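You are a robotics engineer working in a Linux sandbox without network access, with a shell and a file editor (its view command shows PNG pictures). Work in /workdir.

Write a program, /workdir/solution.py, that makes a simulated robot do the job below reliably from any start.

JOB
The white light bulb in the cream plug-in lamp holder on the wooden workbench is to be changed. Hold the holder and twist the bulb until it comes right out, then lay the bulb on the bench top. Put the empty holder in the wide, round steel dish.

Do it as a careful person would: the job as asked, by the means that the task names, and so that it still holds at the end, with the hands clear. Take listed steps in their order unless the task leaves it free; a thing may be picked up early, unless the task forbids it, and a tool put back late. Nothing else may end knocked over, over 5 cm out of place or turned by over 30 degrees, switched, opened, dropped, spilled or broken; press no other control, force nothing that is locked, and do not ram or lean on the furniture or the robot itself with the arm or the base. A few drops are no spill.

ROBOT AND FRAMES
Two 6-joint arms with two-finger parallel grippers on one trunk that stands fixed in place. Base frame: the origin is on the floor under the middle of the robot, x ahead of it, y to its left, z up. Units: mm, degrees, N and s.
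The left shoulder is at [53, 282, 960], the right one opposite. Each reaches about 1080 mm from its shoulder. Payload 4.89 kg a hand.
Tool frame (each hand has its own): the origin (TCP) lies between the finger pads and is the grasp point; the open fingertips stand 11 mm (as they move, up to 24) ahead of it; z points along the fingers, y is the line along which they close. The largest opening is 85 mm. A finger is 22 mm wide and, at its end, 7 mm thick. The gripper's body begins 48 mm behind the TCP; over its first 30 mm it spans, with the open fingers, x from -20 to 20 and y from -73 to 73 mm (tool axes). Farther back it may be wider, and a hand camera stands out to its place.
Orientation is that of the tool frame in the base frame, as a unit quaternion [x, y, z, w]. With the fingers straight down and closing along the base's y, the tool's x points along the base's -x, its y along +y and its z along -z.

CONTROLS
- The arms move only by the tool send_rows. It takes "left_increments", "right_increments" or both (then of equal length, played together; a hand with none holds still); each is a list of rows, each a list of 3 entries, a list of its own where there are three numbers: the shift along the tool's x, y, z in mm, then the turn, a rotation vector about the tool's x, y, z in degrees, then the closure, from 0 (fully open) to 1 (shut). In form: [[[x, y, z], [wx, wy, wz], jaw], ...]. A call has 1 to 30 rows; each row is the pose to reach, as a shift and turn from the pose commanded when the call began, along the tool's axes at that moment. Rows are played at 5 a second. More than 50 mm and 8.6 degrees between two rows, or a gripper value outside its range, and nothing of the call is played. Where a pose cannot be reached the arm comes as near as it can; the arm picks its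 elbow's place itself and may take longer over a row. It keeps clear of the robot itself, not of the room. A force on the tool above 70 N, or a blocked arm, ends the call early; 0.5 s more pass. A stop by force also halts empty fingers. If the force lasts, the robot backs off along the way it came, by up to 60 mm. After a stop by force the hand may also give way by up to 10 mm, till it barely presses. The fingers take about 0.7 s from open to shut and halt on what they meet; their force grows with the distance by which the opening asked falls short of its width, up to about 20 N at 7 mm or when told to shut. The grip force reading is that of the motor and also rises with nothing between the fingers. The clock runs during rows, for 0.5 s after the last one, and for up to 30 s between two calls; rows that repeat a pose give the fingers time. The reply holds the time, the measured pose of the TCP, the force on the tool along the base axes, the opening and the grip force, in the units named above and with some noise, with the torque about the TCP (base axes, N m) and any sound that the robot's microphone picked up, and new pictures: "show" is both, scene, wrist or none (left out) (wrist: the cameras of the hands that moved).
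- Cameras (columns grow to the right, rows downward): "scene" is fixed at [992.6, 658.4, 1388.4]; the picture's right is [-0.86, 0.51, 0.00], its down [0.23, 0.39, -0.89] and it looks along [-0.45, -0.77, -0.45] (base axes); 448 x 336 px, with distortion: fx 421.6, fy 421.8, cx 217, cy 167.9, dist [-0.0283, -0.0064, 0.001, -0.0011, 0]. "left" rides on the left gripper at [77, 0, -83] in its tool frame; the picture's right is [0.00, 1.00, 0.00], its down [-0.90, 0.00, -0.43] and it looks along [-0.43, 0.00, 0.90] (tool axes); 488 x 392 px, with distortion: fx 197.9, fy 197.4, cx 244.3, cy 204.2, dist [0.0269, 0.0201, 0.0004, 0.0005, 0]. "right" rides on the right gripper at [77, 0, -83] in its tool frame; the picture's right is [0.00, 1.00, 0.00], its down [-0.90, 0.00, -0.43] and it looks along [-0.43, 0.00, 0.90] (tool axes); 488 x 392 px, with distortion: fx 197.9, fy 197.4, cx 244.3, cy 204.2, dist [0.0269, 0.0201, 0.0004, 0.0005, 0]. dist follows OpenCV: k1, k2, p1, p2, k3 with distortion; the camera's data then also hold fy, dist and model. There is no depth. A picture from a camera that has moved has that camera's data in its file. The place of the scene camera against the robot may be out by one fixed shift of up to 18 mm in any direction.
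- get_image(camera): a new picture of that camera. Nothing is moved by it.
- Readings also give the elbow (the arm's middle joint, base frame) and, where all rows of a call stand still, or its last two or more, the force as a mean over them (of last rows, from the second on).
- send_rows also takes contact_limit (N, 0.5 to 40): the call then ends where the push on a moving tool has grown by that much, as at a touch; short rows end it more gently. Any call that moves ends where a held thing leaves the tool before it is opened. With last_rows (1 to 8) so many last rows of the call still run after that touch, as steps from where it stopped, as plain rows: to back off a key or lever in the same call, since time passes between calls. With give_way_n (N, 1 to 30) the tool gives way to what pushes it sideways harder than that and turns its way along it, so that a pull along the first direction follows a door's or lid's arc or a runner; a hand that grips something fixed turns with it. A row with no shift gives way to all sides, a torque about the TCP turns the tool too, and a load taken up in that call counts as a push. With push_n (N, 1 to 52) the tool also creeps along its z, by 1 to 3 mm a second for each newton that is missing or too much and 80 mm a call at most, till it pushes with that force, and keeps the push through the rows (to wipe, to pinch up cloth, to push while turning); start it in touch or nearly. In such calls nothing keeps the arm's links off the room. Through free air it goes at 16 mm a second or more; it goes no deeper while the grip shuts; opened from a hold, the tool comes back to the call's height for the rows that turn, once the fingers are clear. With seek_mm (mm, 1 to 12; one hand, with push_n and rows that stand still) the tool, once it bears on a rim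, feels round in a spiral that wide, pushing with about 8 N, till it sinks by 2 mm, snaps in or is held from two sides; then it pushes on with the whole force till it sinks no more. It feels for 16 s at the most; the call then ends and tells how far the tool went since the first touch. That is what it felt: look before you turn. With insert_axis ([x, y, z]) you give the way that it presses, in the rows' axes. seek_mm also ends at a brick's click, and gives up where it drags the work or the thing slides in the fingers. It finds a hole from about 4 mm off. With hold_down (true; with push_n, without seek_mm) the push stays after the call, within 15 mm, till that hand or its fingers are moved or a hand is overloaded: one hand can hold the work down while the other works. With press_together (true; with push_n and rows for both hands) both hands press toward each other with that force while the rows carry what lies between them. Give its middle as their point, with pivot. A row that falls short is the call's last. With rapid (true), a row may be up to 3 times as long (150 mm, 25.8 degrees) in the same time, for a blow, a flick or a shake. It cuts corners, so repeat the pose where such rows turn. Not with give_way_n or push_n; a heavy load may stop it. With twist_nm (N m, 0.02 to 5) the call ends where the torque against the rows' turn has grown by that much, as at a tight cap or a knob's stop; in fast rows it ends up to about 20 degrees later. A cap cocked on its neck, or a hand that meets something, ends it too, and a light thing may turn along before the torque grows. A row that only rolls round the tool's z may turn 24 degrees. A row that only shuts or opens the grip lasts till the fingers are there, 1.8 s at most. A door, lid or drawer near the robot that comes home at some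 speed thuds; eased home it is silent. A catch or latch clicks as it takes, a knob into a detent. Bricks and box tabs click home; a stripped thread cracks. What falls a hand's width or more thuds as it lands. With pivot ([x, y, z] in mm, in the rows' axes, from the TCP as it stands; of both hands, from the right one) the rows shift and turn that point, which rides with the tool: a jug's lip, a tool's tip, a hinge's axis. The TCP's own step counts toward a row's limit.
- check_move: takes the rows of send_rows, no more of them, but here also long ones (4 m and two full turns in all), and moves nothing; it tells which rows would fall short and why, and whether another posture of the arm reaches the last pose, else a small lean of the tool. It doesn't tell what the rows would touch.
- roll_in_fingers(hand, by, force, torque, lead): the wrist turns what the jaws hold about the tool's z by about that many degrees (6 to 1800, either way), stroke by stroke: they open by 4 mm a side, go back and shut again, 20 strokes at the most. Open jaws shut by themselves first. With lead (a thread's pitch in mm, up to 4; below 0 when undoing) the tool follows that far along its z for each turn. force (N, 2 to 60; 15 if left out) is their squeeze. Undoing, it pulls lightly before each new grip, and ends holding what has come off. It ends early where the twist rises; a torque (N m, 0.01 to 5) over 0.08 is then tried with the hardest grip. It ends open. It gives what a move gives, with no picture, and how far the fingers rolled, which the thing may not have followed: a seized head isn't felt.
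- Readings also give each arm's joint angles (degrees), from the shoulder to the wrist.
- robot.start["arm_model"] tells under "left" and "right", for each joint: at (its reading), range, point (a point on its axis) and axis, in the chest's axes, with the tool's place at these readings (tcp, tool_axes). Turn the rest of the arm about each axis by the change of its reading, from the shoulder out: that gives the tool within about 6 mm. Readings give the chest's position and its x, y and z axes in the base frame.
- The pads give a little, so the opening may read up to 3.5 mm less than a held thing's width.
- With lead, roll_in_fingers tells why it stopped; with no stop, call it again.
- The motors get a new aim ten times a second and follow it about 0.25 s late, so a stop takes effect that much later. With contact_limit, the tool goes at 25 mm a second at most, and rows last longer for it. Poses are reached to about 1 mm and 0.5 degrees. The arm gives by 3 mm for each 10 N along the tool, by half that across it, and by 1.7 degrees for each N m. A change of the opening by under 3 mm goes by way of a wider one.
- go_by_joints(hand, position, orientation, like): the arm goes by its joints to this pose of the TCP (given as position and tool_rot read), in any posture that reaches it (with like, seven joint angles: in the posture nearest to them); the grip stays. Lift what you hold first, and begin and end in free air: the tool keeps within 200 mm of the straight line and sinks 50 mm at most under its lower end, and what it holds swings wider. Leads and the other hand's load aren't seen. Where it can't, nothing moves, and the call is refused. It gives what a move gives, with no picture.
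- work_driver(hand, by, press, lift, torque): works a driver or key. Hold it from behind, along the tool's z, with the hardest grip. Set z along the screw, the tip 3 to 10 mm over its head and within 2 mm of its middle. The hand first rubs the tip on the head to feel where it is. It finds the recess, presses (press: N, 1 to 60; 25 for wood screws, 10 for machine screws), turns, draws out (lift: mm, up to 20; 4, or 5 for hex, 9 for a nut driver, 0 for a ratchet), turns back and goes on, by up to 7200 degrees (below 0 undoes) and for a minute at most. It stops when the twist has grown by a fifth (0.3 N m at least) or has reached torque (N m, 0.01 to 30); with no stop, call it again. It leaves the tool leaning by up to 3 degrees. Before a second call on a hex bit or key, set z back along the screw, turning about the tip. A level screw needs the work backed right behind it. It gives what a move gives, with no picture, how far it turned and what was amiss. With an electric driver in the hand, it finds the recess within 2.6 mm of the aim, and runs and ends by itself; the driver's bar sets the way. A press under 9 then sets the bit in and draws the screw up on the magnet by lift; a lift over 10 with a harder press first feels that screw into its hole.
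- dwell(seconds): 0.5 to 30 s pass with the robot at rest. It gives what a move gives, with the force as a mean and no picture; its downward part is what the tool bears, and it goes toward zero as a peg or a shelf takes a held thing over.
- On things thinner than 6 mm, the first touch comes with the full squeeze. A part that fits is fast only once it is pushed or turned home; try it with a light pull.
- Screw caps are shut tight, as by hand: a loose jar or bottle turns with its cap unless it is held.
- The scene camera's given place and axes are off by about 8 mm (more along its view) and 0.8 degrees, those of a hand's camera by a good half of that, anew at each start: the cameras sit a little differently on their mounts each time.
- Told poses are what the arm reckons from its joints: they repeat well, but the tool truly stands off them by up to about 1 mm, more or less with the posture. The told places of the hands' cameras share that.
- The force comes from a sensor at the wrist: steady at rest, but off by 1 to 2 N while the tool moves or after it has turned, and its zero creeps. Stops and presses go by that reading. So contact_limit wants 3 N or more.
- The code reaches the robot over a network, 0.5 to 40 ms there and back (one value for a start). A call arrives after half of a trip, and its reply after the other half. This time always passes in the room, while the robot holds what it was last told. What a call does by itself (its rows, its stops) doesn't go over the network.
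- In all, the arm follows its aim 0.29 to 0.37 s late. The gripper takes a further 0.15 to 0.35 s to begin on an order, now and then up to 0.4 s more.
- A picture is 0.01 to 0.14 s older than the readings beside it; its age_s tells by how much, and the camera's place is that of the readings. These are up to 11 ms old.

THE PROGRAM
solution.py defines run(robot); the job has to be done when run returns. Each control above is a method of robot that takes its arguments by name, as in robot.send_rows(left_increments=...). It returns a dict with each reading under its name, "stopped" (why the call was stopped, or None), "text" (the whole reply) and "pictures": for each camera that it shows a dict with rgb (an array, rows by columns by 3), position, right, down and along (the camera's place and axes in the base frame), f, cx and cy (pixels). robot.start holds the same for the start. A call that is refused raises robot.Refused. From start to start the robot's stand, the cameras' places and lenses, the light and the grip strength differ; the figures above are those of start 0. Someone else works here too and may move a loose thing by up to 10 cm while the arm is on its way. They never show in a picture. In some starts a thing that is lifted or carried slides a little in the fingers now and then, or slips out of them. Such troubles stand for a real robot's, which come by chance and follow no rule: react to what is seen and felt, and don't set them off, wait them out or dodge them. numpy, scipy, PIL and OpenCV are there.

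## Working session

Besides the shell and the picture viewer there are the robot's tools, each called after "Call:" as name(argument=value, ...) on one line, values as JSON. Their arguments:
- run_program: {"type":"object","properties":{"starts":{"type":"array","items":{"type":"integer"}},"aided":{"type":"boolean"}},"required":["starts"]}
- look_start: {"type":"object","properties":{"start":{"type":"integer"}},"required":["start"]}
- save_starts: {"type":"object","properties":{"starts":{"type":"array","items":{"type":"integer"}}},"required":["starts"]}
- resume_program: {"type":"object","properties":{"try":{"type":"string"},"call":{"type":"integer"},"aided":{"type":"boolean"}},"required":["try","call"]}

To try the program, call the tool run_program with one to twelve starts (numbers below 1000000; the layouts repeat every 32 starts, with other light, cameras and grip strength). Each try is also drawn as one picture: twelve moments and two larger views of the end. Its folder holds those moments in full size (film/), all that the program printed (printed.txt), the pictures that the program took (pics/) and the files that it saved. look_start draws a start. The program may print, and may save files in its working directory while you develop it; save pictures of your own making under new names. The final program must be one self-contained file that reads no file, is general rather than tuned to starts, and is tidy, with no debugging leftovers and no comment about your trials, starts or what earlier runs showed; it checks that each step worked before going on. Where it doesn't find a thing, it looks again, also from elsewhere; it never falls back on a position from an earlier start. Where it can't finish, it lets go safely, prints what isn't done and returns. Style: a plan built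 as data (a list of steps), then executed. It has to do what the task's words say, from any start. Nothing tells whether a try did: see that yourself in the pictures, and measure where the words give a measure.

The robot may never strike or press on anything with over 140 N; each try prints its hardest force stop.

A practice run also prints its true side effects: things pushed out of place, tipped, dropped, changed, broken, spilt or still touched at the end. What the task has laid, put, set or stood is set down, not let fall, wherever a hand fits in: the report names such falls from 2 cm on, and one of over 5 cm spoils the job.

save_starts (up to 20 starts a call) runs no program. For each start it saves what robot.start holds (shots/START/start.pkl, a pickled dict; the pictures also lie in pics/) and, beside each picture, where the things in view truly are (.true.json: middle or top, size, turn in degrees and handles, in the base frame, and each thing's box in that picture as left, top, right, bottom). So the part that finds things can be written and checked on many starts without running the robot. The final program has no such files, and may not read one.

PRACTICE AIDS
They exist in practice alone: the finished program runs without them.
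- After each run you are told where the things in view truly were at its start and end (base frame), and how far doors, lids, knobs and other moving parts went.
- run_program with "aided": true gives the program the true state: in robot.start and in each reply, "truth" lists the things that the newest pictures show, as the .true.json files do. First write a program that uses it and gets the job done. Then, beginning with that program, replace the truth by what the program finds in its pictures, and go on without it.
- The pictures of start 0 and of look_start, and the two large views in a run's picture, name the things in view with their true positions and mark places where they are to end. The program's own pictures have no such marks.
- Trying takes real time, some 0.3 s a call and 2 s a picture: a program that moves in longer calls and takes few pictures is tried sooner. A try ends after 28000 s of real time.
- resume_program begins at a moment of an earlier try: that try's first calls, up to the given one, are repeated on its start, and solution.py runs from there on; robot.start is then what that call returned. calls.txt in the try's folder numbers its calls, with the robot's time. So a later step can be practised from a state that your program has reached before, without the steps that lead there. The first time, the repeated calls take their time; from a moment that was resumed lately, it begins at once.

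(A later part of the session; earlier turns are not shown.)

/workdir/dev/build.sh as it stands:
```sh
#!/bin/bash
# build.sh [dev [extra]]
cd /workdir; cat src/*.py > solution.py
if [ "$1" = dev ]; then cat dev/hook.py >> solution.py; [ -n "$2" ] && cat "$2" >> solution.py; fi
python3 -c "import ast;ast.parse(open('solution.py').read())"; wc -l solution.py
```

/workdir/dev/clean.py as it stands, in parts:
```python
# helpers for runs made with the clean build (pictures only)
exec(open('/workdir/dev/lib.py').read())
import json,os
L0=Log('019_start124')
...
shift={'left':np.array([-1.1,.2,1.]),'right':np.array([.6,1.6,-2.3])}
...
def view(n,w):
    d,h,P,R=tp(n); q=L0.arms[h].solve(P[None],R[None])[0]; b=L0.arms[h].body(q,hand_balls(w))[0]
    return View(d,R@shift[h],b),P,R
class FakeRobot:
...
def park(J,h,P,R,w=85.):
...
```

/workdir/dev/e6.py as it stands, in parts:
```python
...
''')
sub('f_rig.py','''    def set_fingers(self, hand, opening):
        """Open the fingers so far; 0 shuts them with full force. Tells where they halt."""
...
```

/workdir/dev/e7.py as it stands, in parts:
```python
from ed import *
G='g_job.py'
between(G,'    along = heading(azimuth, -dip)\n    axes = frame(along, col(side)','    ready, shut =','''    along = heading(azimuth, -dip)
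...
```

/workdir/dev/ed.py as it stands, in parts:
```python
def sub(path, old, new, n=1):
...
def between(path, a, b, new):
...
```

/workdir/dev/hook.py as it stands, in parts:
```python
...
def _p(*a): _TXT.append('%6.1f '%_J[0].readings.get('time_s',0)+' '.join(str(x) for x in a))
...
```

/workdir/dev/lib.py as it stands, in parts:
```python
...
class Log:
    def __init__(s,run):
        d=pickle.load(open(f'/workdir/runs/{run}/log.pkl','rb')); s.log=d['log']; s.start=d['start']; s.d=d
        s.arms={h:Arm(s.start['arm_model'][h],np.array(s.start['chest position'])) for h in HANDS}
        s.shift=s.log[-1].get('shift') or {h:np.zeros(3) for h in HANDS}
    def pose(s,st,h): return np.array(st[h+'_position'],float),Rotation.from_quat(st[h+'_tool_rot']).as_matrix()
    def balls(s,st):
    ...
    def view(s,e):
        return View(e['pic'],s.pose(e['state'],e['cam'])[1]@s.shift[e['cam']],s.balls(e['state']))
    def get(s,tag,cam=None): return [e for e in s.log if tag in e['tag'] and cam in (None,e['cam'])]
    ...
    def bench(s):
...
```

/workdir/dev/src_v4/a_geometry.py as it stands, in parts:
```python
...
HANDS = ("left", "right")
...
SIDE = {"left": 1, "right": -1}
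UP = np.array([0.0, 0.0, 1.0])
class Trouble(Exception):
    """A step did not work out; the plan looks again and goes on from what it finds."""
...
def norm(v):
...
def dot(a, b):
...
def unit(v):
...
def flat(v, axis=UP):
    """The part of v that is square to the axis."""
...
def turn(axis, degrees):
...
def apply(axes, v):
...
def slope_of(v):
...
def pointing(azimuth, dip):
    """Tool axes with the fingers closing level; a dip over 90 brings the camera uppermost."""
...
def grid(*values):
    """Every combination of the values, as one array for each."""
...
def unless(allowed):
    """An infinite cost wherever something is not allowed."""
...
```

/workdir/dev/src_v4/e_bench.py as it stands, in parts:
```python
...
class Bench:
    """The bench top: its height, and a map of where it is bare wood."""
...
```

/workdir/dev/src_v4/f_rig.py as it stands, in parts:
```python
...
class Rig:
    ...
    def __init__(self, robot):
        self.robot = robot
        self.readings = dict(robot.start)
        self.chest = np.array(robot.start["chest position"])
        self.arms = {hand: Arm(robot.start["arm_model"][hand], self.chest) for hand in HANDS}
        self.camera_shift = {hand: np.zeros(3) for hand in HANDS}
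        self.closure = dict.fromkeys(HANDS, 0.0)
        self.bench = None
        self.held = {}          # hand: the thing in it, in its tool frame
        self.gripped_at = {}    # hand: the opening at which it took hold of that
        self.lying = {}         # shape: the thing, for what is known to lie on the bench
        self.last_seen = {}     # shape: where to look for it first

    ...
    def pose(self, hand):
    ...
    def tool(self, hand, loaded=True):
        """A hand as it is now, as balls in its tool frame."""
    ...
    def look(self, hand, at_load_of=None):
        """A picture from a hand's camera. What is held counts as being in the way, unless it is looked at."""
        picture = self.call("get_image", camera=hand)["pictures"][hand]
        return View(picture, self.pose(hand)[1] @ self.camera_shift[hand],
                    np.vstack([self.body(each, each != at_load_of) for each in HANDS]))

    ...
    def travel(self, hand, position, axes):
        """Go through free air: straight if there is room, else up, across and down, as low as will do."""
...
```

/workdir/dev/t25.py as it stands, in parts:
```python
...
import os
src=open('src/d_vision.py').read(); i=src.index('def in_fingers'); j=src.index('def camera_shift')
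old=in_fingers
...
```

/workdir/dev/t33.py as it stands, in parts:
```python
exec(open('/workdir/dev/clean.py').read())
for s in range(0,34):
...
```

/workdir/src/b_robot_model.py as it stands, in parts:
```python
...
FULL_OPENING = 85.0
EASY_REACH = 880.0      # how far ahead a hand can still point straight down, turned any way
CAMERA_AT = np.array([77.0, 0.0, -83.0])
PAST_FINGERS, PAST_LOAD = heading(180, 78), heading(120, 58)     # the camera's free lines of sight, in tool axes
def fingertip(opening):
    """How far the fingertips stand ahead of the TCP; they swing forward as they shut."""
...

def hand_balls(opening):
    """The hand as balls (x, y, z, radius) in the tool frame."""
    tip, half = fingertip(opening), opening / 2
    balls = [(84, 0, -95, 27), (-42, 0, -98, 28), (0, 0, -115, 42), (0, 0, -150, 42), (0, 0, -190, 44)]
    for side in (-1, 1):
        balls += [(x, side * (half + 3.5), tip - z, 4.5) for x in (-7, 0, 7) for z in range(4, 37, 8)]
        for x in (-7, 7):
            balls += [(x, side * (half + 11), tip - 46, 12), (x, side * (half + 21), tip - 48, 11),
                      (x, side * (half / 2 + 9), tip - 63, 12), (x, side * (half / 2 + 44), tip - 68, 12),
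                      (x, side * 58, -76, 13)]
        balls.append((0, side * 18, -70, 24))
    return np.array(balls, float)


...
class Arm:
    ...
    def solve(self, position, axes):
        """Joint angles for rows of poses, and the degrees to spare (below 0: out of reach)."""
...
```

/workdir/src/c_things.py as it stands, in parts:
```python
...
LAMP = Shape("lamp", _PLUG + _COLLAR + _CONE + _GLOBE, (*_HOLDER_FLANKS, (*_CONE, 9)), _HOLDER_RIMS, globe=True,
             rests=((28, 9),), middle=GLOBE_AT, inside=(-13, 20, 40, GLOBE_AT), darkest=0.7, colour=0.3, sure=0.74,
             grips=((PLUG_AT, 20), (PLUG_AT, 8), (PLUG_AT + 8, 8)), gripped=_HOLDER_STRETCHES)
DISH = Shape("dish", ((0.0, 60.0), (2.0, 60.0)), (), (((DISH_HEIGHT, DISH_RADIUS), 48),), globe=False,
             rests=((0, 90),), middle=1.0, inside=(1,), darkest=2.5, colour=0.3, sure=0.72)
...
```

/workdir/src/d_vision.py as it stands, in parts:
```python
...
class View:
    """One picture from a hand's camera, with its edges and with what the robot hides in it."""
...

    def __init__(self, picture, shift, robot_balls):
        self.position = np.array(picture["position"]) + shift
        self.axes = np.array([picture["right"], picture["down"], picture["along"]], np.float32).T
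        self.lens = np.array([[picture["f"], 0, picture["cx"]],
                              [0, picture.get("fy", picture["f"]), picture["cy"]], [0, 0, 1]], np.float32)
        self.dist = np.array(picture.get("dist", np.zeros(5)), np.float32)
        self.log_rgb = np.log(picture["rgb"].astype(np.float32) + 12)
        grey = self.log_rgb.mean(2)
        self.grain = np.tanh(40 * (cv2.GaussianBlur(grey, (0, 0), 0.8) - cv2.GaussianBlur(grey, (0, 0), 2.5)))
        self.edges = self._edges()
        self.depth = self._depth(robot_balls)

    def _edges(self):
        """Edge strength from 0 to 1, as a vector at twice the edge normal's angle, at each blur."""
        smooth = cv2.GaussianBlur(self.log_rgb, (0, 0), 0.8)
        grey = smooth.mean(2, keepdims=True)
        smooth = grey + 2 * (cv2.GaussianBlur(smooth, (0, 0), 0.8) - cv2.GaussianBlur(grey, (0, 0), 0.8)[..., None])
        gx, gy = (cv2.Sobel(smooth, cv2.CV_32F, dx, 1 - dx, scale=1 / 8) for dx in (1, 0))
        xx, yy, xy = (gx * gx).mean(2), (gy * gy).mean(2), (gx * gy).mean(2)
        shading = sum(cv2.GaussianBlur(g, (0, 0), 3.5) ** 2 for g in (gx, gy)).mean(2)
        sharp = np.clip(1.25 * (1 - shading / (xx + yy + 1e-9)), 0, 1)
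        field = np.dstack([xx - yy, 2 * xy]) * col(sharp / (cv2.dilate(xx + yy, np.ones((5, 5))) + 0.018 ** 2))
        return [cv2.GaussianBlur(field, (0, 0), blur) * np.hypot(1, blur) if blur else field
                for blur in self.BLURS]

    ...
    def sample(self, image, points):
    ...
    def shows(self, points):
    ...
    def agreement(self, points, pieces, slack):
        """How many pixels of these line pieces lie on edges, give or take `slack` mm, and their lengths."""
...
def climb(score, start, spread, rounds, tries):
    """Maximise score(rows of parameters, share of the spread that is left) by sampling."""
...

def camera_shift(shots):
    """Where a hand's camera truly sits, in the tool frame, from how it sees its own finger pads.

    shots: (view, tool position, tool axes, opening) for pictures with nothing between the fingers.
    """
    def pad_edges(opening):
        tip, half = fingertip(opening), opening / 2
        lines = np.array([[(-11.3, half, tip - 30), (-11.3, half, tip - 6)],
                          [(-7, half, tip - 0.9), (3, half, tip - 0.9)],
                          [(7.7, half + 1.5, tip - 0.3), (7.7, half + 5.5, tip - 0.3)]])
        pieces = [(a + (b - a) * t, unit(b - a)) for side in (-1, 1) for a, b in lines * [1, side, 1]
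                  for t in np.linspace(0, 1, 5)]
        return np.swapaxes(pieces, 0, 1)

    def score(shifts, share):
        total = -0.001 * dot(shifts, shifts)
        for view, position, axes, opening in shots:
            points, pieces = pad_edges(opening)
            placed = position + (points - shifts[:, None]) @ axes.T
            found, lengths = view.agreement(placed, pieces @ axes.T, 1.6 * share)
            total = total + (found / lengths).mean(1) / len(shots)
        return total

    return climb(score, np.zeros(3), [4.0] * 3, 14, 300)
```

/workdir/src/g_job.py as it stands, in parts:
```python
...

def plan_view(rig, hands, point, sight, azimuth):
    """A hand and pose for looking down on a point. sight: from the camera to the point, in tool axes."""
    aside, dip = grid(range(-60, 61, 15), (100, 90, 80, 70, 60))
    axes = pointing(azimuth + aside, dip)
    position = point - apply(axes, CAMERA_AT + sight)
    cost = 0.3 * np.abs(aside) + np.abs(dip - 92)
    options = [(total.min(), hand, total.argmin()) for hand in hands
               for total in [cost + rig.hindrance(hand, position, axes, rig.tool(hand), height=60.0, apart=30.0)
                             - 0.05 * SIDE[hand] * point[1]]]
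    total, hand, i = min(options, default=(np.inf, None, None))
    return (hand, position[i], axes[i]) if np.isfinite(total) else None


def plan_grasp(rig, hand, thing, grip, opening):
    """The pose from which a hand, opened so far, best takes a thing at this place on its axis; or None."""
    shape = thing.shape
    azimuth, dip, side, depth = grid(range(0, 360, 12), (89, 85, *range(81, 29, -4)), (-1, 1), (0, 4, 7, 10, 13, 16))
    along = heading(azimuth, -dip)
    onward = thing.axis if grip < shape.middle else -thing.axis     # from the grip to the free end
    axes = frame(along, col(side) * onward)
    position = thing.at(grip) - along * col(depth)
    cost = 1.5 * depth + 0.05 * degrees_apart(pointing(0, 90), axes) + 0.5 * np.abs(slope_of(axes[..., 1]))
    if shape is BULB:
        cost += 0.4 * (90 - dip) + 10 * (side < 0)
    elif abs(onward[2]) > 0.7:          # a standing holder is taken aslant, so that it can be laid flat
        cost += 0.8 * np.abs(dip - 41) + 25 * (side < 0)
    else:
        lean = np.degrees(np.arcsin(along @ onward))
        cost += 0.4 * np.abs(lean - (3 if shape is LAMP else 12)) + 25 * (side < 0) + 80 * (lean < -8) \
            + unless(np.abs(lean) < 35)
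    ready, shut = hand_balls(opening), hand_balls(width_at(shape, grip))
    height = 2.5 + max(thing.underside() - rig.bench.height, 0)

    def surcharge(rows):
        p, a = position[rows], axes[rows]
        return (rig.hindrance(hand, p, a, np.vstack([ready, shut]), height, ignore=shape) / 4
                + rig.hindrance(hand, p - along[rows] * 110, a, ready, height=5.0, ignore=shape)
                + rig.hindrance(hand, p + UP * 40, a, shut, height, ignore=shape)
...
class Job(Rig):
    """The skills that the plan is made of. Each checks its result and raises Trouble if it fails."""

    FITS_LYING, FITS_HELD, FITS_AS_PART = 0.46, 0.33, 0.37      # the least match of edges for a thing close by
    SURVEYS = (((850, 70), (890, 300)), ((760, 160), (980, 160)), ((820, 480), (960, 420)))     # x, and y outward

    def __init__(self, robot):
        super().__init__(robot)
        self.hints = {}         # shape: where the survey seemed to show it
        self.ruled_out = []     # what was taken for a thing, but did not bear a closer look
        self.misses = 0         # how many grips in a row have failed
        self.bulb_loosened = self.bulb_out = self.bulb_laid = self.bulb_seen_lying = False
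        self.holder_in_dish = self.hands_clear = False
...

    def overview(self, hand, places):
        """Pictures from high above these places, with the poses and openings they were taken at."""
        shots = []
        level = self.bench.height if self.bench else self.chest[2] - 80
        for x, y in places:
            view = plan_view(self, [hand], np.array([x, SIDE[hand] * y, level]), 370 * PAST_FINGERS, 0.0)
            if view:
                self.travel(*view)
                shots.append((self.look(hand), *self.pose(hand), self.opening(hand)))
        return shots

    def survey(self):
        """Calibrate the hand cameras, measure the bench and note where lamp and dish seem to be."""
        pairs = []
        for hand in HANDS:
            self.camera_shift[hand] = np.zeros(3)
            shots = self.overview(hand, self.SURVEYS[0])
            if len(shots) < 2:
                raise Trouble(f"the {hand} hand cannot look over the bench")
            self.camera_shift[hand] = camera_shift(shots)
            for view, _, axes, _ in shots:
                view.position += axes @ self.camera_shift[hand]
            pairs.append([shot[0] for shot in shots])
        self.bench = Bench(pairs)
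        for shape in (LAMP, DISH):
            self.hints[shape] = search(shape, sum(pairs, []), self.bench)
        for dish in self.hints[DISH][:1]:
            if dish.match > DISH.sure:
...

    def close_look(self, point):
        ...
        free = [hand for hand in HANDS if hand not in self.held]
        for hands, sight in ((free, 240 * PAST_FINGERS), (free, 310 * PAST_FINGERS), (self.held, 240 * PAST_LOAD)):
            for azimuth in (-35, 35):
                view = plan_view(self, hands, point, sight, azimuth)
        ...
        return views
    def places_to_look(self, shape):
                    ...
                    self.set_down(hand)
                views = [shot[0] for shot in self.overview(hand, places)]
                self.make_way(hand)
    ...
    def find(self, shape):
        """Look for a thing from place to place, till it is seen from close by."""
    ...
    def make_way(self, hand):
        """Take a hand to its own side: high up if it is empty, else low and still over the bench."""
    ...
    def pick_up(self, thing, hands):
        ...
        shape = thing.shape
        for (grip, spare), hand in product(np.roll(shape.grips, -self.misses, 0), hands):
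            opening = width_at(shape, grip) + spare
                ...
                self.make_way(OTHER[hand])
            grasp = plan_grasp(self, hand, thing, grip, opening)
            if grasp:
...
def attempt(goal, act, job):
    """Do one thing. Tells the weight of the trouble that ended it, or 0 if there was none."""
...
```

View /workdir/dev/m.png

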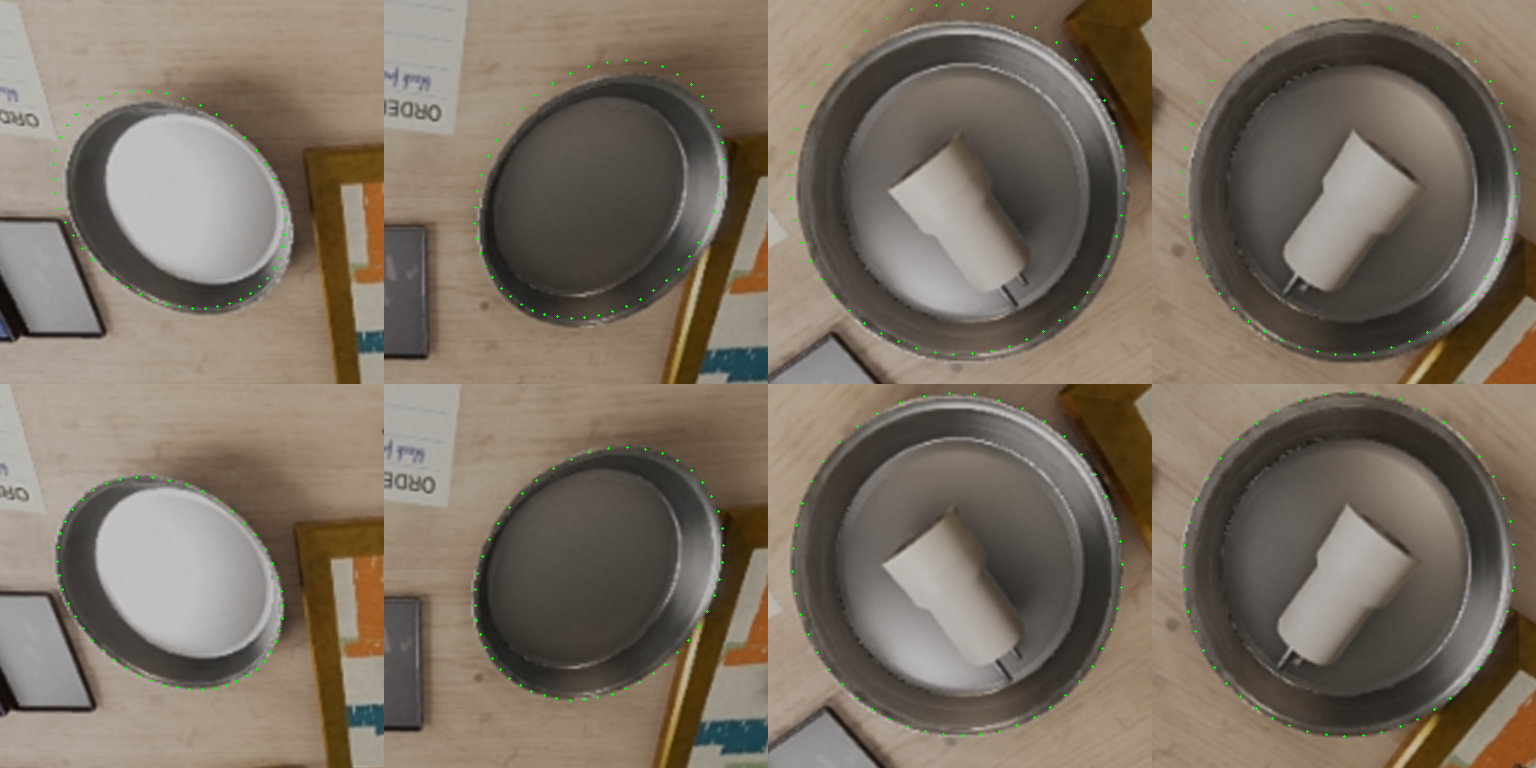

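```bash
cd /workdir; cp -r src dev/src_v5; cat dev/hook.py; cat dev/ed.py; cat dev/sh.sh; cat dev/scen.py; cat dev/inject_body.py; head -c 600 dev/keys.py
```

```text
# ======== development hook
import pickle as _pk, time as _tm, traceback as _tb
np.set_printoptions(precision=1,suppress=True,linewidth=200)
_LOG=[];_TXT=[];_TR={};_J=[None]
_N={'lamp':('plug-in lamp holder',-40.),'holder':('plug-in lamp holder',-40.),'bulb':('light bulb',35.),'dish':('steel parts dish',21.)}
def _p(*a): _TXT.append('%6.1f '%_J[0].readings.get('time_s',0)+' '.join(str(x) for x in a))
def _err(t):
    n,s=_N[t.shape.name]
    e='' if n not in _TR else ' err %s'%(t.at(s)-np.array(_TR[n]['centre']))
    return '%s m=%.2f at %s az %.0f sl %.0f%s'%(t.shape.name,t.match,t.at(s),np.degrees(np.arctan2(t.axis[1],t.axis[0])),slope_of(t.axis),e)
_call=Rig.call
def _c(self,control,**a):
    _J[0]=self
    try: return _call(self,control,**a)
    finally:
        r=self.readings; _J.append(0)
        for t in r.get('truth') or []: _TR[t['name']]=t
        tag='/'.join(f.name for f in _tb.extract_stack() if f.name in Job.__dict__ or f.name in('travel','feel','back_off','set_fingers'))
        if control=='get_image':
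            _LOG.append(dict(tag=tag,cam=a['camera'],pic=r['pictures'][a['camera']],state={k:v for k,v in r.items() if k not in('pictures','text')},held={h:(t.shape.name,t.origin,t.axis) for h,t in self.held.items()},shift=dict(self.camera_shift)))
            _p('#%d PIC'%(len(_J)-1),len(_LOG)-1,tag,a['camera'],[(t['name'][-6:],t['centre'],t.get('tilt')) for t in r.get('truth') or [] if t['name'] in ('plug-in lamp holder','light bulb','steel parts dish')])
        else:
            h='left' if 'left_increments' in a or a.get('hand')=='left' else 'right'; P,R=self.pose(h)
            _p('#%d'%(len(_J)-1),control[:4],tag,h,len(a.get(h+'_increments',[])),P,'z',np.round(R[:,2]*10),'w',r[h+'_gripper_width'],'q',self.joints(h).round(),'F',r.get(h+'_wrist_force'),(r.get('stopped') or '')[:90],r['text'][r['text'].find('sound'):][:80].replace('\n',' ') if 'sound' in r['text'] else '')
Rig.call=_c
_search,_refine,_cs=search,refine,camera_shift
_in=[0]
def search(shape,views,*a,**k):
    t=_tm.time(); _in[0]=1; F=_search(shape,views,*a,**k); _in[0]=0
    _p('SEARCH %.1fs'%(_tm.time()-t),' | '.join(_err(f) for f in F[:3])); return F
def refine(*a,**k):
    f=_refine(*a,**k)
    if not _in[0]: _p('FIT',_err(f))
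    return f
_inf=in_fingers
def in_fingers(*a):
    _in[0]=1; f=_inf(*a); _in[0]=0; _p("FIT",_err(f),"shift %.0f"%f.shift_from(a[0])); return f
def camera_shift(s):
    x=_cs(s); _p('SHIFT',x); return x
def _timed(n):
    f=globals()[n]
    def g(*a,**k):
        t=_tm.time(); r=f(*a,**k); _p('PLAN',n,'%.1fs'%(_tm.time()-t),None if r is None else r[0]); return r
    globals()[n]=g
for _n in('plan_grasp','plan_twisting','plan_hand_over','plan_set_down'): _timed(_n)
_att=attempt
def attempt(goal,act,job):
    _J[0]=job; _p('STEP',goal,'bench',job.bench and job.bench.height); ok=_att(goal,act,job); _p('TROUBLE' if ok else 'OK'); return ok
_run=run
def run(robot):
    try: _run(robot)
    finally:
        open('full.txt','w').write('\n'.join(_TXT)+'\n'); b=_J[0].bench
        _pk.dump(dict(log=_LOG,start=robot.start,bench=b and (b.height,b.bare)),open('log.pkl','wb'))
def sub(path, old, new, n=1):
    s=open('/workdir/src/'+path).read()
    assert s.count(old)==n, (path, old, s.count(old))
    open('/workdir/src/'+path,'w').write(s.replace(old,new))
def between(path, a, b, new):
    s=open('/workdir/src/'+path).read()
    assert s.count(a)==1,(a,s.count(a)); i=s.index(a); j=s.index(b,i)
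    open('/workdir/src/'+path,'w').write(s[:i]+new+s[j:])
#!/bin/bash
# sh.sh run [from-line] : compact log
tail -n +${2:-1} /workdir/runs/$1/full.txt | sed -e "s/('s dish[^)]*), //; s/the force on the tool changed.*/TOUCH/; s/stopped in row/row/; s/ send / /; s/  */ /g; s/\[ /[/g; s/\. / /g; s/\.0//g" | cut -c1-${3:-190}
_SCEN={
 24:[('lay_bulb/set_down/lower','sen',1,'drop','b')],
 25:[('lay_bulb/bring/measure_load','get',0,'drop','b')],
 26:[('hand_over/make_way','sen',0,'dish',(70,-60,0))],
 27:[('lay_bulb/bring/travel','sen',0,'drop','h')],
 28:[('put_holder_in_dish/bring/travel','sen',0,'drop','h')],
 29:[('twist_bulb_out/bring/measure_load','get',0,'drop','l')],
}
# events: (tag that the call's stack must contain, control, how many such calls to skip, action, hand)
_EV=[]
def _drop(J,h):
    for c in (max(0,1-(J.opening(h)+16)/85),1.0):
        r=J.robot.send_rows(**{h+'_increments':[[[0,0,0],[0,0,0],c]]*3})
    J.readings.update(r)
def _do(J,act,arg):
    _p('INJECT',act,arg); print('inject',act,arg)
    if act=='drop':
        h=J.hand_with({'b':BULB,'h':HOLDER,'l':LAMP}[arg])
        if h: _drop(J,h)
    if act=='dish':
        J.lying[DISH].origin=J.lying[DISH].origin+np.array(arg); J.last_seen[DISH]=J.lying[DISH].origin
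_c1=Rig.call
def _c2(self,control,**a):
    tag='/'.join(f.name for f in _tb.extract_stack() if f.name in Job.__dict__ or f.name in('travel','feel','back_off','set_fingers'))
    if _EV and _EV[0][0] in tag and control[:3]==_EV[0][1]:
        if _EV[0][2]>0: _EV[0][2]-=1
        else:
            e=_EV.pop(0); _do(self,e[3],e[4])
    return _c1(self,control,**a)
Rig.call=_c2
_run2=run
def run(robot):
    k=np.array(list(robot.start['left_position'])+list(robot.start['right_position']))
    s=min(_KEYS,key=lambda s:np.abs(np.array(_KEYS[s])-k).sum())
    _EV[:]=[list(e) for e in _SCEN.get(s,[])]
    _run2(robot)
_KEYS={0: (495, 264, 1221, 512, -229, 1160), 1: (481, 289, 1188, 540, -151, 1148), 2: (479, 291, 1239, 519, -212, 1184), 3: (544, 259, 1179, 532, -177, 1183), 4: (542, 240, 1177, 513, -226, 1214), 5: (483, 284, 1219, 516, -217, 1192), 6: (575, 311, 1176, 545, -132, 1156), 7: (438, 180, 1222, 449, -154, 1208), 8: (516, 218, 1205, 520, -210, 1205), 9: (518, 214, 1161, 378, -90, 1236), 10: (539, 335, 1212, 525, -197, 1207), 11: (519, 212, 1204, 459, -120, 1225), 12: (562, 360, 1170, 530, -183, 1198), 13: (503, 248, 1205, 453, -140, 1232), 14: (492, 269, 1243, 520, -210, 1204), 15: (614, 302, 1142
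```

```bash
cd /workdir; cat > dev/e40.py <<'E'
exec(open('/workdir/dev/ed.py').read())
sub('d_vision.py','''    def __init__(self, picture, shift, robot_balls):
        self.position = np.array(picture["position"]) + shift
        self.axes = np.array([picture["right"], picture["down"], picture["along"]], np.float32).T
''','''    def __init__(self, picture, tool, error, robot_balls):
        self.tool, self.position = tool, np.array(picture["position"])
        self.axes = np.array([picture["right"], picture["down"], picture["along"]]).T
        self.correct(error)
''')
sub('d_vision.py','''    def _edges(self):
''','''    def correct(self, error):
        """Move the camera to where it truly sits: by a shift and then a turn about the TCP, in tool axes."""
        position, axes = self.tool
        spin = Rotation.from_rotvec(axes @ error[3:], degrees=True).as_matrix()
        self.position = position + spin @ (self.position - position + axes @ error[:3])
        self.axes = (spin @ self.axes).astype(np.float32)

    def _edges(self):
''')
between('d_vision.py','def camera_shift(shots):','    return climb(score, np.zeros(3), [4.0]','''def camera_error(views, level):
    """How far a hand's camera sits off its told place, as View.correct takes it.

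    The shift shows in how it sees its own open finger pads. The turn shows in the last two views, which
    look down on this level from one spot, with the hand rolled round between them.
    """
    edges, directions = pad_edges()
    below = np.column_stack(grid(range(-200, 201, 6), range(-200, 201, 6), [level])) + flat(views[-1].position)
    below = below[views[-2].shows(below[None])[0] & views[-1].shows(below[None])[0]]

    def as_told(view, points, errors):
        """Where the told camera would see these points of the tool frame, for rows of errors."""
        turned = points @ Rotation.from_rotvec(errors[:, 3:], degrees=True).as_matrix()
        return view.tool[0] + (turned - errors[:, None, :3]) @ view.tool[1].T

    def pads_fit(errors, share):
        fits = [view.agreement(as_told(view, edges, errors), directions @ view.tool[1].T, 1.6 * share) for view in views]
        return np.mean([found / lengths for found, lengths in fits], (0, 2)) - 0.001 * dot(errors, errors)

    def all_fit(errors, share):
        a, b = (view.sample(view.grain, as_told(view, (below - view.tool[0]) @ view.tool[1], errors))
                for view in views[-2:])
        return pads_fit(errors, 0.5 * share) + 2 * dot(a, b) / (norm(a) * norm(b) + 1) - 0.02 * norm(errors[:, 3:])

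    error = climb(pads_fit, np.zeros(6), [4.0] * 3 + [0.01] * 3, 14, 300)
    return climb(all_fit, error, [0.8] * 3 + [1.2, 1.2, 0.4], 16, 300)
@@''')
sub('d_vision.py','@@    return climb(score, np.zeros(3), [4.0] * 3, 14, 300)\n','')
sub('b_robot_model.py','''def hand_balls(opening):''','''def pad_edges():
    """The edges of the open finger pads that the hand's camera sees, as points and directions."""
    tip, half = fingertip(FULL_OPENING), FULL_OPENING / 2
    lines = np.array([[(-11.3, half, tip - 30), (-11.3, half, tip - 6)],
                      [(-7, half, tip - 0.9), (3, half, tip - 0.9)],
                      [(7.7, half + 1.5, tip - 0.3), (7.7, half + 5.5, tip - 0.3)]])
    return np.swapaxes([(a + (b - a) * t, unit(b - a)) for side in (-1, 1) for a, b in lines * [1, side, 1]
                        for t in np.linspace(0, 1, 5)], 0, 1)


def hand_balls(opening):''')
sub('b_robot_model.py','''CAMERA_AT = np''','''LOOKING_REACH = 1040.0  # how far ahead a hand goes just to look; tall things may stand beyond
CAMERA_AT = np''')
sub('f_rig.py','self.camera_shift = {hand: np.zeros(3) for hand in HANDS}','self.camera_error = {hand: np.zeros(6) for hand in HANDS}')
sub('f_rig.py','View(picture, self.pose(hand)[1] @ self.camera_shift[hand],','View(picture, self.pose(hand), self.camera_error[hand],')
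between('g_job.py','def plan_view(','    options = [','''def plan_view(rig, hands, point, sight, azimuth):
    """A hand and pose for looking down on a point. sight: from the camera to the point, in tool axes.

    For far points the hand is rolled over, which brings its camera farther out.
    """
    aside, dip, roll = grid(range(-60, 61, 15), range(100, 29, -10), (0, 180))
    axes = pointing(azimuth + aside, dip) @ turn(UP, roll)
    position = point - apply(axes, CAMERA_AT + sight)
    cost = 0.3 * (np.abs(aside) + roll) + np.abs(dip - 92) \\
        + unless(slope_of(apply(axes, unit(sight))) < -46) + unless(position[:, 0] < LOOKING_REACH)
''')
sub('g_job.py','''def plan_grasp(rig, hand, thing, grip, opening):
    """The pose from which a hand, opened so far, best takes a thing at this place on its axis; or None."""
''','''def plan_grasp(rig, hand, thing, grip, opening, most_lean):
    """The pose from which a hand, opened so far, best takes a thing at this place on its axis; or None.

    most_lean: how far from square to a lying holder the fingers may point.
    """
''')
sub('g_job.py','unless(np.abs(lean) < 35)','unless(np.abs(lean) < most_lean)')
sub('g_job.py','for (grip, spare), hand in product(np.roll(shape.grips, -self.misses, 0), hands):','for lean, (grip, spare), hand in product((35, 62), np.roll(shape.grips, -self.misses, 0), hands):')
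sub('g_job.py','plan_grasp(self, hand, thing, grip, opening)','plan_grasp(self, hand, thing, grip, opening, lean)')
sub('g_job.py','((760, 160), (980, 160)), ((820, 480), (960, 420)))     # x, and y outward','((760, 160), (1080, 220)), ((820, 480), (1060, 450)))   # x, and y outward')
between('g_job.py','    def overview(self','        self.bench = Bench(pairs)','''    def level(self):
        """The height of the bench top: as measured or, till then, a usual one for the robot."""
        return self.bench.height if self.bench else self.chest[2] - 80

    def overview(self, hand, places):
        """Pictures from high above these places."""
        views = []
        for x, y in places:
            view = plan_view(self, [hand], np.array([x, SIDE[hand] * y, self.level()]), 370 * PAST_FINGERS, 0.0)
            if view:
                self.travel(*view)
                views.append(self.look(hand))
        return views

    def look_rolled(self, hand):
        """Another picture from the same spot, with the hand rolled round its camera by a right angle."""
        position, axes = self.pose(hand)
        rolled = axes @ turn(UP, -SIDE[hand] * 90.0)
        self.travel(hand, position + (axes - rolled) @ CAMERA_AT, rolled)
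        return self.look(hand)

    def survey(self):
        """Calibrate the hand cameras, measure the bench and note where lamp and dish seem to be."""
        pairs = []
        for hand in HANDS:
            self.camera_error[hand] = np.zeros(6)
            views = self.overview(hand, self.SURVEYS[0])
            if len(views) < 2:
                raise Trouble(f"the {hand} hand cannot look over the bench")
            self.camera_error[hand] = camera_error([*views, self.look_rolled(hand)], self.level())
            for view in views:
                view.correct(self.camera_error[hand])
            pairs.append(views)
''')
sub('g_job.py','views = [shot[0] for shot in self.overview(hand, places)]','views = self.overview(hand, places)')
sub('g_job.py','''        for hands, sight in ((free, 240 * PAST_FINGERS), (free, 310 * PAST_FINGERS), (self.held, 240 * PAST_LOAD)):
''','''        for hands, sight in [(free, far * PAST_FINGERS) for far in (240, 310, 370)] + [(self.held, 240 * PAST_LOAD)]:
''')
E
python3 dev/e40.py
sed -i 's/shift=dict(self.camera_shift)/shift=dict(self.camera_error)/; s/_search,_refine,_cs=search,refine,camera_shift/_search,_refine,_cs=search,refine,camera_error/; s/^def camera_shift(s):/def camera_error(*s):/; s/    x=_cs(s); _p(.SHIFT.,x); return x/    t=_tm.time(); x=_cs(*s); _p("SHIFT",x,"%.1fs"%(_tm.time()-t)); return x/' dev/hook.py; grep -n "camera_" dev/hook.py src/*.py
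python3 - <<'E'
s=open('/workdir/dev/lib.py').read()
s=s.replace("s.shift=s.log[-1].get('shift') or {h:np.zeros(3) for h in HANDS}","s.shift={h:np.r_[x,0,0,0][:6] for h,x in (s.log[-1].get('shift') or {h:np.zeros(3) for h in HANDS}).items()}")
s=s.replace("View(e['pic'],s.pose(e['state'],e['cam'])[1]@s.shift[e['cam']],s.balls(e['state']))","View(e['pic'],s.pose(e['state'],e['cam']),s.shift[e['cam']],s.balls(e['state']))")
open('/workdir/dev/lib.py','w').write(s)
s=open('/workdir/dev/clean.py').read()
s=s.replace("return View(d,R@shift[h],b),P,R","return View(d,(P,R),np.r_[shift[h],0,0,0][:6],b),P,R")
open('/workdir/dev/clean.py','w').write(s)
E
cat > dev/t36.py <<'E'
exec(open('/workdir/dev/clean.py').read())
class FR(FakeRobot): start=L0.start
J=Job(FR()); J.bench=L0.bench()
park(J,'left',np.array([680,400,1180.]),pointing(0,90)); park(J,'right',np.array([680,-400,1180.]),pointing(0,90))
def d(v,pt):
    if not v: return '-'
    h,P,R=v; c=P+R@CAMERA_AT; return '%s P%s cam%s elev %.0f dip %.0f q6 %.0f'%(h[0],P.round(),c.round(),slope_of(unit(c-pt)),-slope_of(R[:,2]),J.arms[h].solve(P[None],R[None])[0][0,5])
for h in HANDS:
  for pl in sum(Job.SURVEYS,()):
    pt=np.array([pl[0],SIDE[h]*pl[1],880.]); v=plan_view(J,[h],pt,370*PAST_FINGERS,0.); print(pl,d(v,pt))
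    if pl==(890,300):
        _,P,R=v; r=R@turn(UP,-SIDE[h]*90.); p=P+(R-r)@CAMERA_AT; print('rolled',p,J.arms[h].solve(p[None],r[None]))
for y in (40,250,450):
  for x in (973,1020,1060,1100,1140,1170,1200,1240):
    pt=np.array([x,y,900.])
    for far in (240,310,370):
        vs=[plan_view(J,HANDS,pt,far*PAST_FINGERS,az) for az in (-35,35)]
        if any(vs): print(x,y,far,' | '.join(d(v,pt) for v in vs)); break
    else: print(x,y,'none')
E
python3 dev/t36.py
```

```text
dev/hook.py:21:            _LOG.append(dict(tag=tag,cam=a['camera'],pic=r['pictures'][a['camera']],state={k:v for k,v in r.items() if k not in('pictures','text')},held={h:(t.shape.name,t.origin,t.axis) for h,t in self.held.items()},shift=dict(self.camera_error)))
dev/hook.py:27:_search,_refine,_cs=search,refine,camera_error
dev/hook.py:39:def camera_error(*s):
src/d_vision.py:223:def camera_error(views, level):
src/f_rig.py:16:        self.camera_error = {hand: np.zeros(6) for hand in HANDS}
src/f_rig.py:80:        return View(picture, self.pose(hand), self.camera_error[hand],
src/g_job.py:234:            self.camera_error[hand] = np.zeros(6)
src/g_job.py:238:            self.camera_error[hand] = camera_error([*views, self.look_rolled(hand)], self.level())
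src/g_job.py:240:                view.correct(self.camera_error[hand])
(850, 70) l P[ 802.   70. 1155.] cam[ 711.   70. 1223.] elev 68 dip 80 q6 16
(890, 300) l P[ 842.  300. 1155.] cam[ 751.  300. 1223.] elev 68 dip 80 q6 -1
rolled [ 765.8  377.  1141.3] (array([[-7.9, 22.3, 66.4, 98.6, 88.6, 82.2]]), array([52.4]))
(760, 160) l P[ 760.  160. 1159.] cam[ 683.  160. 1242.] elev 78 dip 90 q6 10
(1080, 220) l P[ 941.  220. 1122.] cam[ 832.  220. 1155.] elev 48 dip 60 q6 4
(820, 480) l P[ 820.  480. 1159.] cam[ 743.  480. 1242.] elev 78 dip 90 q6 -15
(1060, 450) l P[ 965.  450. 1142.] cam[ 864.  450. 1194.] elev 58 dip 70 q6 -11
(850, 70) r P[ 802.  -70. 1155.] cam[ 711.  -70. 1223.] elev 68 dip 80 q6 16
(890, 300) r P[ 842. -300. 1155.] cam[ 751. -300. 1223.] elev 68 dip 80 q6 -1
rolled [ 765.8 -377.  1141.3] (array([[-7.9, 22.3, 66.4, 98.6, 88.6, 82.2]]), array([52.4]))
(760, 160) r P[ 760. -160. 1159.] cam[ 683. -160. 1242.] elev 78 dip 90 q6 10
(1080, 220) r P[ 941. -220. 1122.] cam[ 832. -220. 1155.] elev 48 dip 60 q6 4
(820, 480) r P[ 820. -480. 1159.] cam[ 743. -480. 1242.] elev 78 dip 90 q6 -15
(1060, 450) r P[ 965. -450. 1142.] cam[ 864. -450. 1194.] elev 58 dip 70 q6 -11
973 40 240 l P[ 930.   70. 1045.] cam[ 841.  132. 1078.] elev 48 dip 60 q6 -21 | r P[ 930.   10. 1045.] cam[ 841.  -52. 1078.] elev 48 dip 60 q6 -17
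1020 40 240 l P[ 977.   70. 1045.] cam[ 888.  132. 1078.] elev 48 dip 60 q6 -22 | l P[ 968.   49. 1045.] cam[ 862.   68. 1078.] elev 48 dip 60 q6 4
1060 40 240 l P[ 979.   97. 1018.] cam[ 999.   83. 1128.] elev 72 dip 60 q6 156 | l P[ 961.   31. 1018.] cam[ 986.   34. 1128.] elev 72 dip 60 q6 -160
1100 40 240 l P[1003.  108.  999.] cam[1008.  105. 1112.] elev 62 dip 50 q6 157 | r P[1003.  -28.  999.] cam[1008.  -25. 1112.] elev 62 dip 50 q6 162
1140 40 240 l P[1031.  117.  977.] cam[1019.  125. 1089.] elev 52 dip 40 q6 159 | r P[1031.  -37.  977.] cam[1019.  -45. 1089.] elev 52 dip 40 q6 163
1170 40 310 l P[1025.  141. 1032.] cam[1014.  149. 1144.] elev 52 dip 40 q6 158 | r P[1025.  -61. 1032.] cam[1014.  -69. 1144.] elev 52 dip 40 q6 162
1200 40 310 - | l P[1040.  115. 1032.] cam[1027.  121. 1144.] elev 52 dip 40 q6 168
1240 40 none
973 250 240 l P[ 951.  265. 1052.] cam[ 869.  323. 1104.] elev 58 dip 70 q6 -35 | l P[ 948.  241. 1052.] cam[ 853.  207. 1104.] elev 58 dip 70 q6 24
1020 250 240 l P[ 977.  280. 1045.] cam[ 888.  342. 1078.] elev 48 dip 60 q6 -35 | l P[ 977.  220. 1045.] cam[ 888.  158. 1078.] elev 48 dip 60 q6 40
1060 250 240 l P[1017.  280. 1045.] cam[ 928.  342. 1078.] elev 48 dip 60 q6 -35 | l P[1008.  245. 1045.] cam[ 900.  236. 1078.] elev 48 dip 60 q6 7
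1100 250 240 l P[1019.  307. 1018.] cam[1039.  293. 1128.] elev 72 dip 60 q6 143 | l P[1007.  216. 1018.] cam[1030.  225. 1128.] elev 72 dip 60 q6 -156
1140 250 240 l P[1029.  290.  999.] cam[1034.  289. 1112.] elev 62 dip 50 q6 161 | l P[1029.  210.  999.] cam[1034.  211. 1112.] elev 62 dip 50 q6 -157
1170 250 240 l P[1038.  227.  977.] cam[1024.  224. 1089.] elev 52 dip 40 q6 -169 | -
1200 250 310 l P[1034.  310. 1032.] cam[1021.  315. 1144.] elev 52 dip 40 q6 162 | l P[1034.  190. 1032.] cam[1021.  185. 1144.] elev 52 dip 40 q6 -159
1240 250 370 l P[1039.  323. 1079.] cam[1026.  328. 1192.] elev 52 dip 40 q6 162 | l P[1039.  177. 1079.] cam[1026.  172. 1192.] elev 52 dip 40 q6 -158
973 450 240 l P[ 951.  465. 1052.] cam[ 869.  523. 1104.] elev 58 dip 70 q6 -49 | l P[ 951.  435. 1052.] cam[ 869.  377. 1104.] elev 58 dip 70 q6 26
1020 450 240 l P[ 977.  480. 1045.] cam[ 888.  542. 1078.] elev 48 dip 60 q6 -49 | l P[ 995.  441. 1052.] cam[ 900.  407. 1104.] elev 58 dip 70 q6 11
1060 450 240 l P[1011.  468. 1045.] cam[ 909.  505. 1078.] elev 48 dip 60 q6 -31 | l P[1017.  420. 1045.] cam[ 928.  358. 1078.] elev 48 dip 60 q6 27
1100 450 240 l P[1019.  507. 1018.] cam[1039.  493. 1128.] elev 72 dip 60 q6 130 | l P[1019.  393. 1018.] cam[1039.  407. 1128.] elev 72 dip 60 q6 -151
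1140 450 240 l P[1029.  490.  999.] cam[1034.  489. 1112.] elev 62 dip 50 q6 149 | l P[1031.  373.  977.] cam[1019.  365. 1089.] elev 52 dip 40 q6 -155
1170 450 240 l P[1037.  462.  977.] cam[1023.  463. 1089.] elev 52 dip 40 q6 168 | l P[1038.  473.  977.] cam[1024.  476. 1089.] elev 52 dip 40 q6 163
1200 450 310 l P[1034.  510. 1032.] cam[1021.  515. 1144.] elev 52 dip 40 q6 151 | l P[1034.  390. 1032.] cam[1021.  385. 1144.] elev 52 dip 40 q6 -169
1240 450 370 l P[1039.  523. 1079.] cam[1026.  528. 1192.] elev 52 dip 40 q6 151 | l P[1039.  377. 1079.] cam[1026.  372. 1192.] elev 52 dip 40 q6 -168
```

```bash
cd /workdir; python3 - <<'E'
exec(open('/workdir/dev/ed.py').read())
sub('g_job.py','((760, 160), (1080, 220)), ((820, 480), (1060, 450)))   # x, and y outward','((760, 160), (1140, 220)), ((820, 480), (1140, 450)))   # x, and y outward')
sub('g_job.py','range(100, 29, -10), (0, 180))','(100, 90, 80, 70, 60, 50, 45), (0, 180))')
E
python3 dev/t36.py | grep -v "^973\|^1020"
```

```text
(850, 70) l P[ 802.   70. 1155.] cam[ 711.   70. 1223.] elev 68 dip 80 q6 16
(890, 300) l P[ 842.  300. 1155.] cam[ 751.  300. 1223.] elev 68 dip 80 q6 -1
rolled [ 765.8  377.  1141.3] (array([[-7.9, 22.3, 66.4, 98.6, 88.6, 82.2]]), array([52.4]))
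(760, 160) l P[ 760.  160. 1159.] cam[ 683.  160. 1242.] elev 78 dip 90 q6 10
(1140, 220) l P[1005.  256. 1122.] cam[ 901.  284. 1155.] elev 48 dip 60 q6 -13
(820, 480) l P[ 820.  480. 1159.] cam[ 743.  480. 1242.] elev 78 dip 90 q6 -15
(1140, 450) l P[1001.  450. 1122.] cam[ 892.  450. 1155.] elev 48 dip 60 q6 -10
(850, 70) r P[ 802.  -70. 1155.] cam[ 711.  -70. 1223.] elev 68 dip 80 q6 16
(890, 300) r P[ 842. -300. 1155.] cam[ 751. -300. 1223.] elev 68 dip 80 q6 -1
rolled [ 765.8 -377.  1141.3] (array([[-7.9, 22.3, 66.4, 98.6, 88.6, 82.2]]), array([52.4]))
(760, 160) r P[ 760. -160. 1159.] cam[ 683. -160. 1242.] elev 78 dip 90 q6 10
(1140, 220) r P[1005. -256. 1122.] cam[ 901. -284. 1155.] elev 48 dip 60 q6 -13
(820, 480) r P[ 820. -480. 1159.] cam[ 743. -480. 1242.] elev 78 dip 90 q6 -15
(1140, 450) r P[1001. -450. 1122.] cam[ 892. -450. 1155.] elev 48 dip 60 q6 -10
1060 40 240 l P[ 979.   97. 1018.] cam[ 999.   83. 1128.] elev 72 dip 60 q6 156 | l P[ 961.   31. 1018.] cam[ 986.   34. 1128.] elev 72 dip 60 q6 -160
1100 40 240 l P[1003.  108.  999.] cam[1008.  105. 1112.] elev 62 dip 50 q6 157 | r P[1003.  -28.  999.] cam[1008.  -25. 1112.] elev 62 dip 50 q6 162
1140 40 240 l P[1036.  113.  988.] cam[1033.  115. 1101.] elev 57 dip 45 q6 158 | l P[1014.   29.  988.] cam[1010.   29. 1101.] elev 57 dip 45 q6 -163
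1170 40 310 l P[1035.  134. 1047.] cam[1032.  137. 1160.] elev 57 dip 45 q6 157 | l P[1021.  110. 1047.] cam[1017.  111. 1160.] elev 57 dip 45 q6 167
1200 40 370 l P[1038.  153. 1097.] cam[1035.  156. 1210.] elev 57 dip 45 q6 156 | l P[1021.  123. 1097.] cam[1017.  125. 1210.] elev 57 dip 45 q6 167
1240 40 none
1060 250 240 l P[1017.  280. 1045.] cam[ 928.  342. 1078.] elev 48 dip 60 q6 -35 | l P[1008.  245. 1045.] cam[ 900.  236. 1078.] elev 48 dip 60 q6 7
1100 250 240 l P[1019.  307. 1018.] cam[1039.  293. 1128.] elev 72 dip 60 q6 143 | l P[1007.  216. 1018.] cam[1030.  225. 1128.] elev 72 dip 60 q6 -156
1140 250 240 l P[1036.  323.  988.] cam[1033.  325. 1101.] elev 57 dip 45 q6 145 | l P[1029.  210.  999.] cam[1034.  211. 1112.] elev 62 dip 50 q6 -157
1170 250 310 l P[1035.  344. 1047.] cam[1032.  347. 1160.] elev 57 dip 45 q6 144 | l P[1015.  194. 1047.] cam[1011.  192. 1160.] elev 57 dip 45 q6 -157
1200 250 310 l P[1038.  221. 1047.] cam[1034.  221. 1160.] elev 57 dip 45 q6 -168 | -
1240 250 none
1060 450 240 l P[1011.  468. 1045.] cam[ 909.  505. 1078.] elev 48 dip 60 q6 -31 | l P[1017.  420. 1045.] cam[ 928.  358. 1078.] elev 48 dip 60 q6 27
1100 450 240 l P[1019.  507. 1018.] cam[1039.  493. 1128.] elev 72 dip 60 q6 130 | l P[1019.  393. 1018.] cam[1039.  407. 1128.] elev 72 dip 60 q6 -151
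1140 450 240 l P[1029.  490.  999.] cam[1034.  489. 1112.] elev 62 dip 50 q6 149 | l P[1036.  377.  988.] cam[1033.  375. 1101.] elev 57 dip 45 q6 -153
1170 450 310 l P[1028.  502. 1061.] cam[1033.  500. 1174.] elev 62 dip 50 q6 149 | l P[1035.  356. 1047.] cam[1032.  353. 1160.] elev 57 dip 45 q6 -152
1200 450 310 l P[1036.  464. 1047.] cam[1032.  465. 1160.] elev 57 dip 45 q6 166 | l P[1038.  479. 1047.] cam[1034.  479. 1160.] elev 57 dip 45 q6 161
1240 450 none
```

```bash
cd /workdir; python3 - <<'E'
exec(open('/workdir/dev/ed.py').read())
sub('g_job.py','((760, 160), (1140, 220)), ((820, 480), (1140, 450)))','((760, 160), (1180, 200)), ((820, 480), (1180, 430)))')
E
python3 dev/t36.py | head -14
cat > dev/x_cal.py <<'E'

def _run(robot):
    job=Job(robot); attempt('survey',Job.survey,job)
    lamp=job.find(LAMP); job.make_way('left'); job.find(DISH); _p('END')
E
dev/build.sh dev dev/x_cal.py
```

```text
(850, 70) l P[ 802.   70. 1155.] cam[ 711.   70. 1223.] elev 68 dip 80 q6 16
(890, 300) l P[ 842.  300. 1155.] cam[ 751.  300. 1223.] elev 68 dip 80 q6 -1
rolled [ 765.8  377.  1141.3] (array([[-7.9, 22.3, 66.4, 98.6, 88.6, 82.2]]), array([52.4]))
(760, 160) l P[ 760.  160. 1159.] cam[ 683.  160. 1242.] elev 78 dip 90 q6 10
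(1180, 200) l P[1025.  290. 1094.] cam[1030.  287. 1207.] elev 62 dip 50 q6 151
(820, 480) l P[ 820.  480. 1159.] cam[ 743.  480. 1242.] elev 78 dip 90 q6 -15
(1180, 430) l P[1007.  476. 1094.] cam[1012.  475. 1207.] elev 62 dip 50 q6 155
(850, 70) r P[ 802.  -70. 1155.] cam[ 711.  -70. 1223.] elev 68 dip 80 q6 16
(890, 300) r P[ 842. -300. 1155.] cam[ 751. -300. 1223.] elev 68 dip 80 q6 -1
rolled [ 765.8 -377.  1141.3] (array([[-7.9, 22.3, 66.4, 98.6, 88.6, 82.2]]), array([52.4]))
(760, 160) r P[ 760. -160. 1159.] cam[ 683. -160. 1242.] elev 78 dip 90 q6 10
(1180, 200) r P[1025. -290. 1094.] cam[1030. -287. 1207.] elev 62 dip 50 q6 151
(820, 480) r P[ 820. -480. 1159.] cam[ 743. -480. 1242.] elev 78 dip 90 q6 -15
(1180, 430) r P[1007. -476. 1094.] cam[1012. -475. 1207.] elev 62 dip 50 q6 155
1639 solution.py
```

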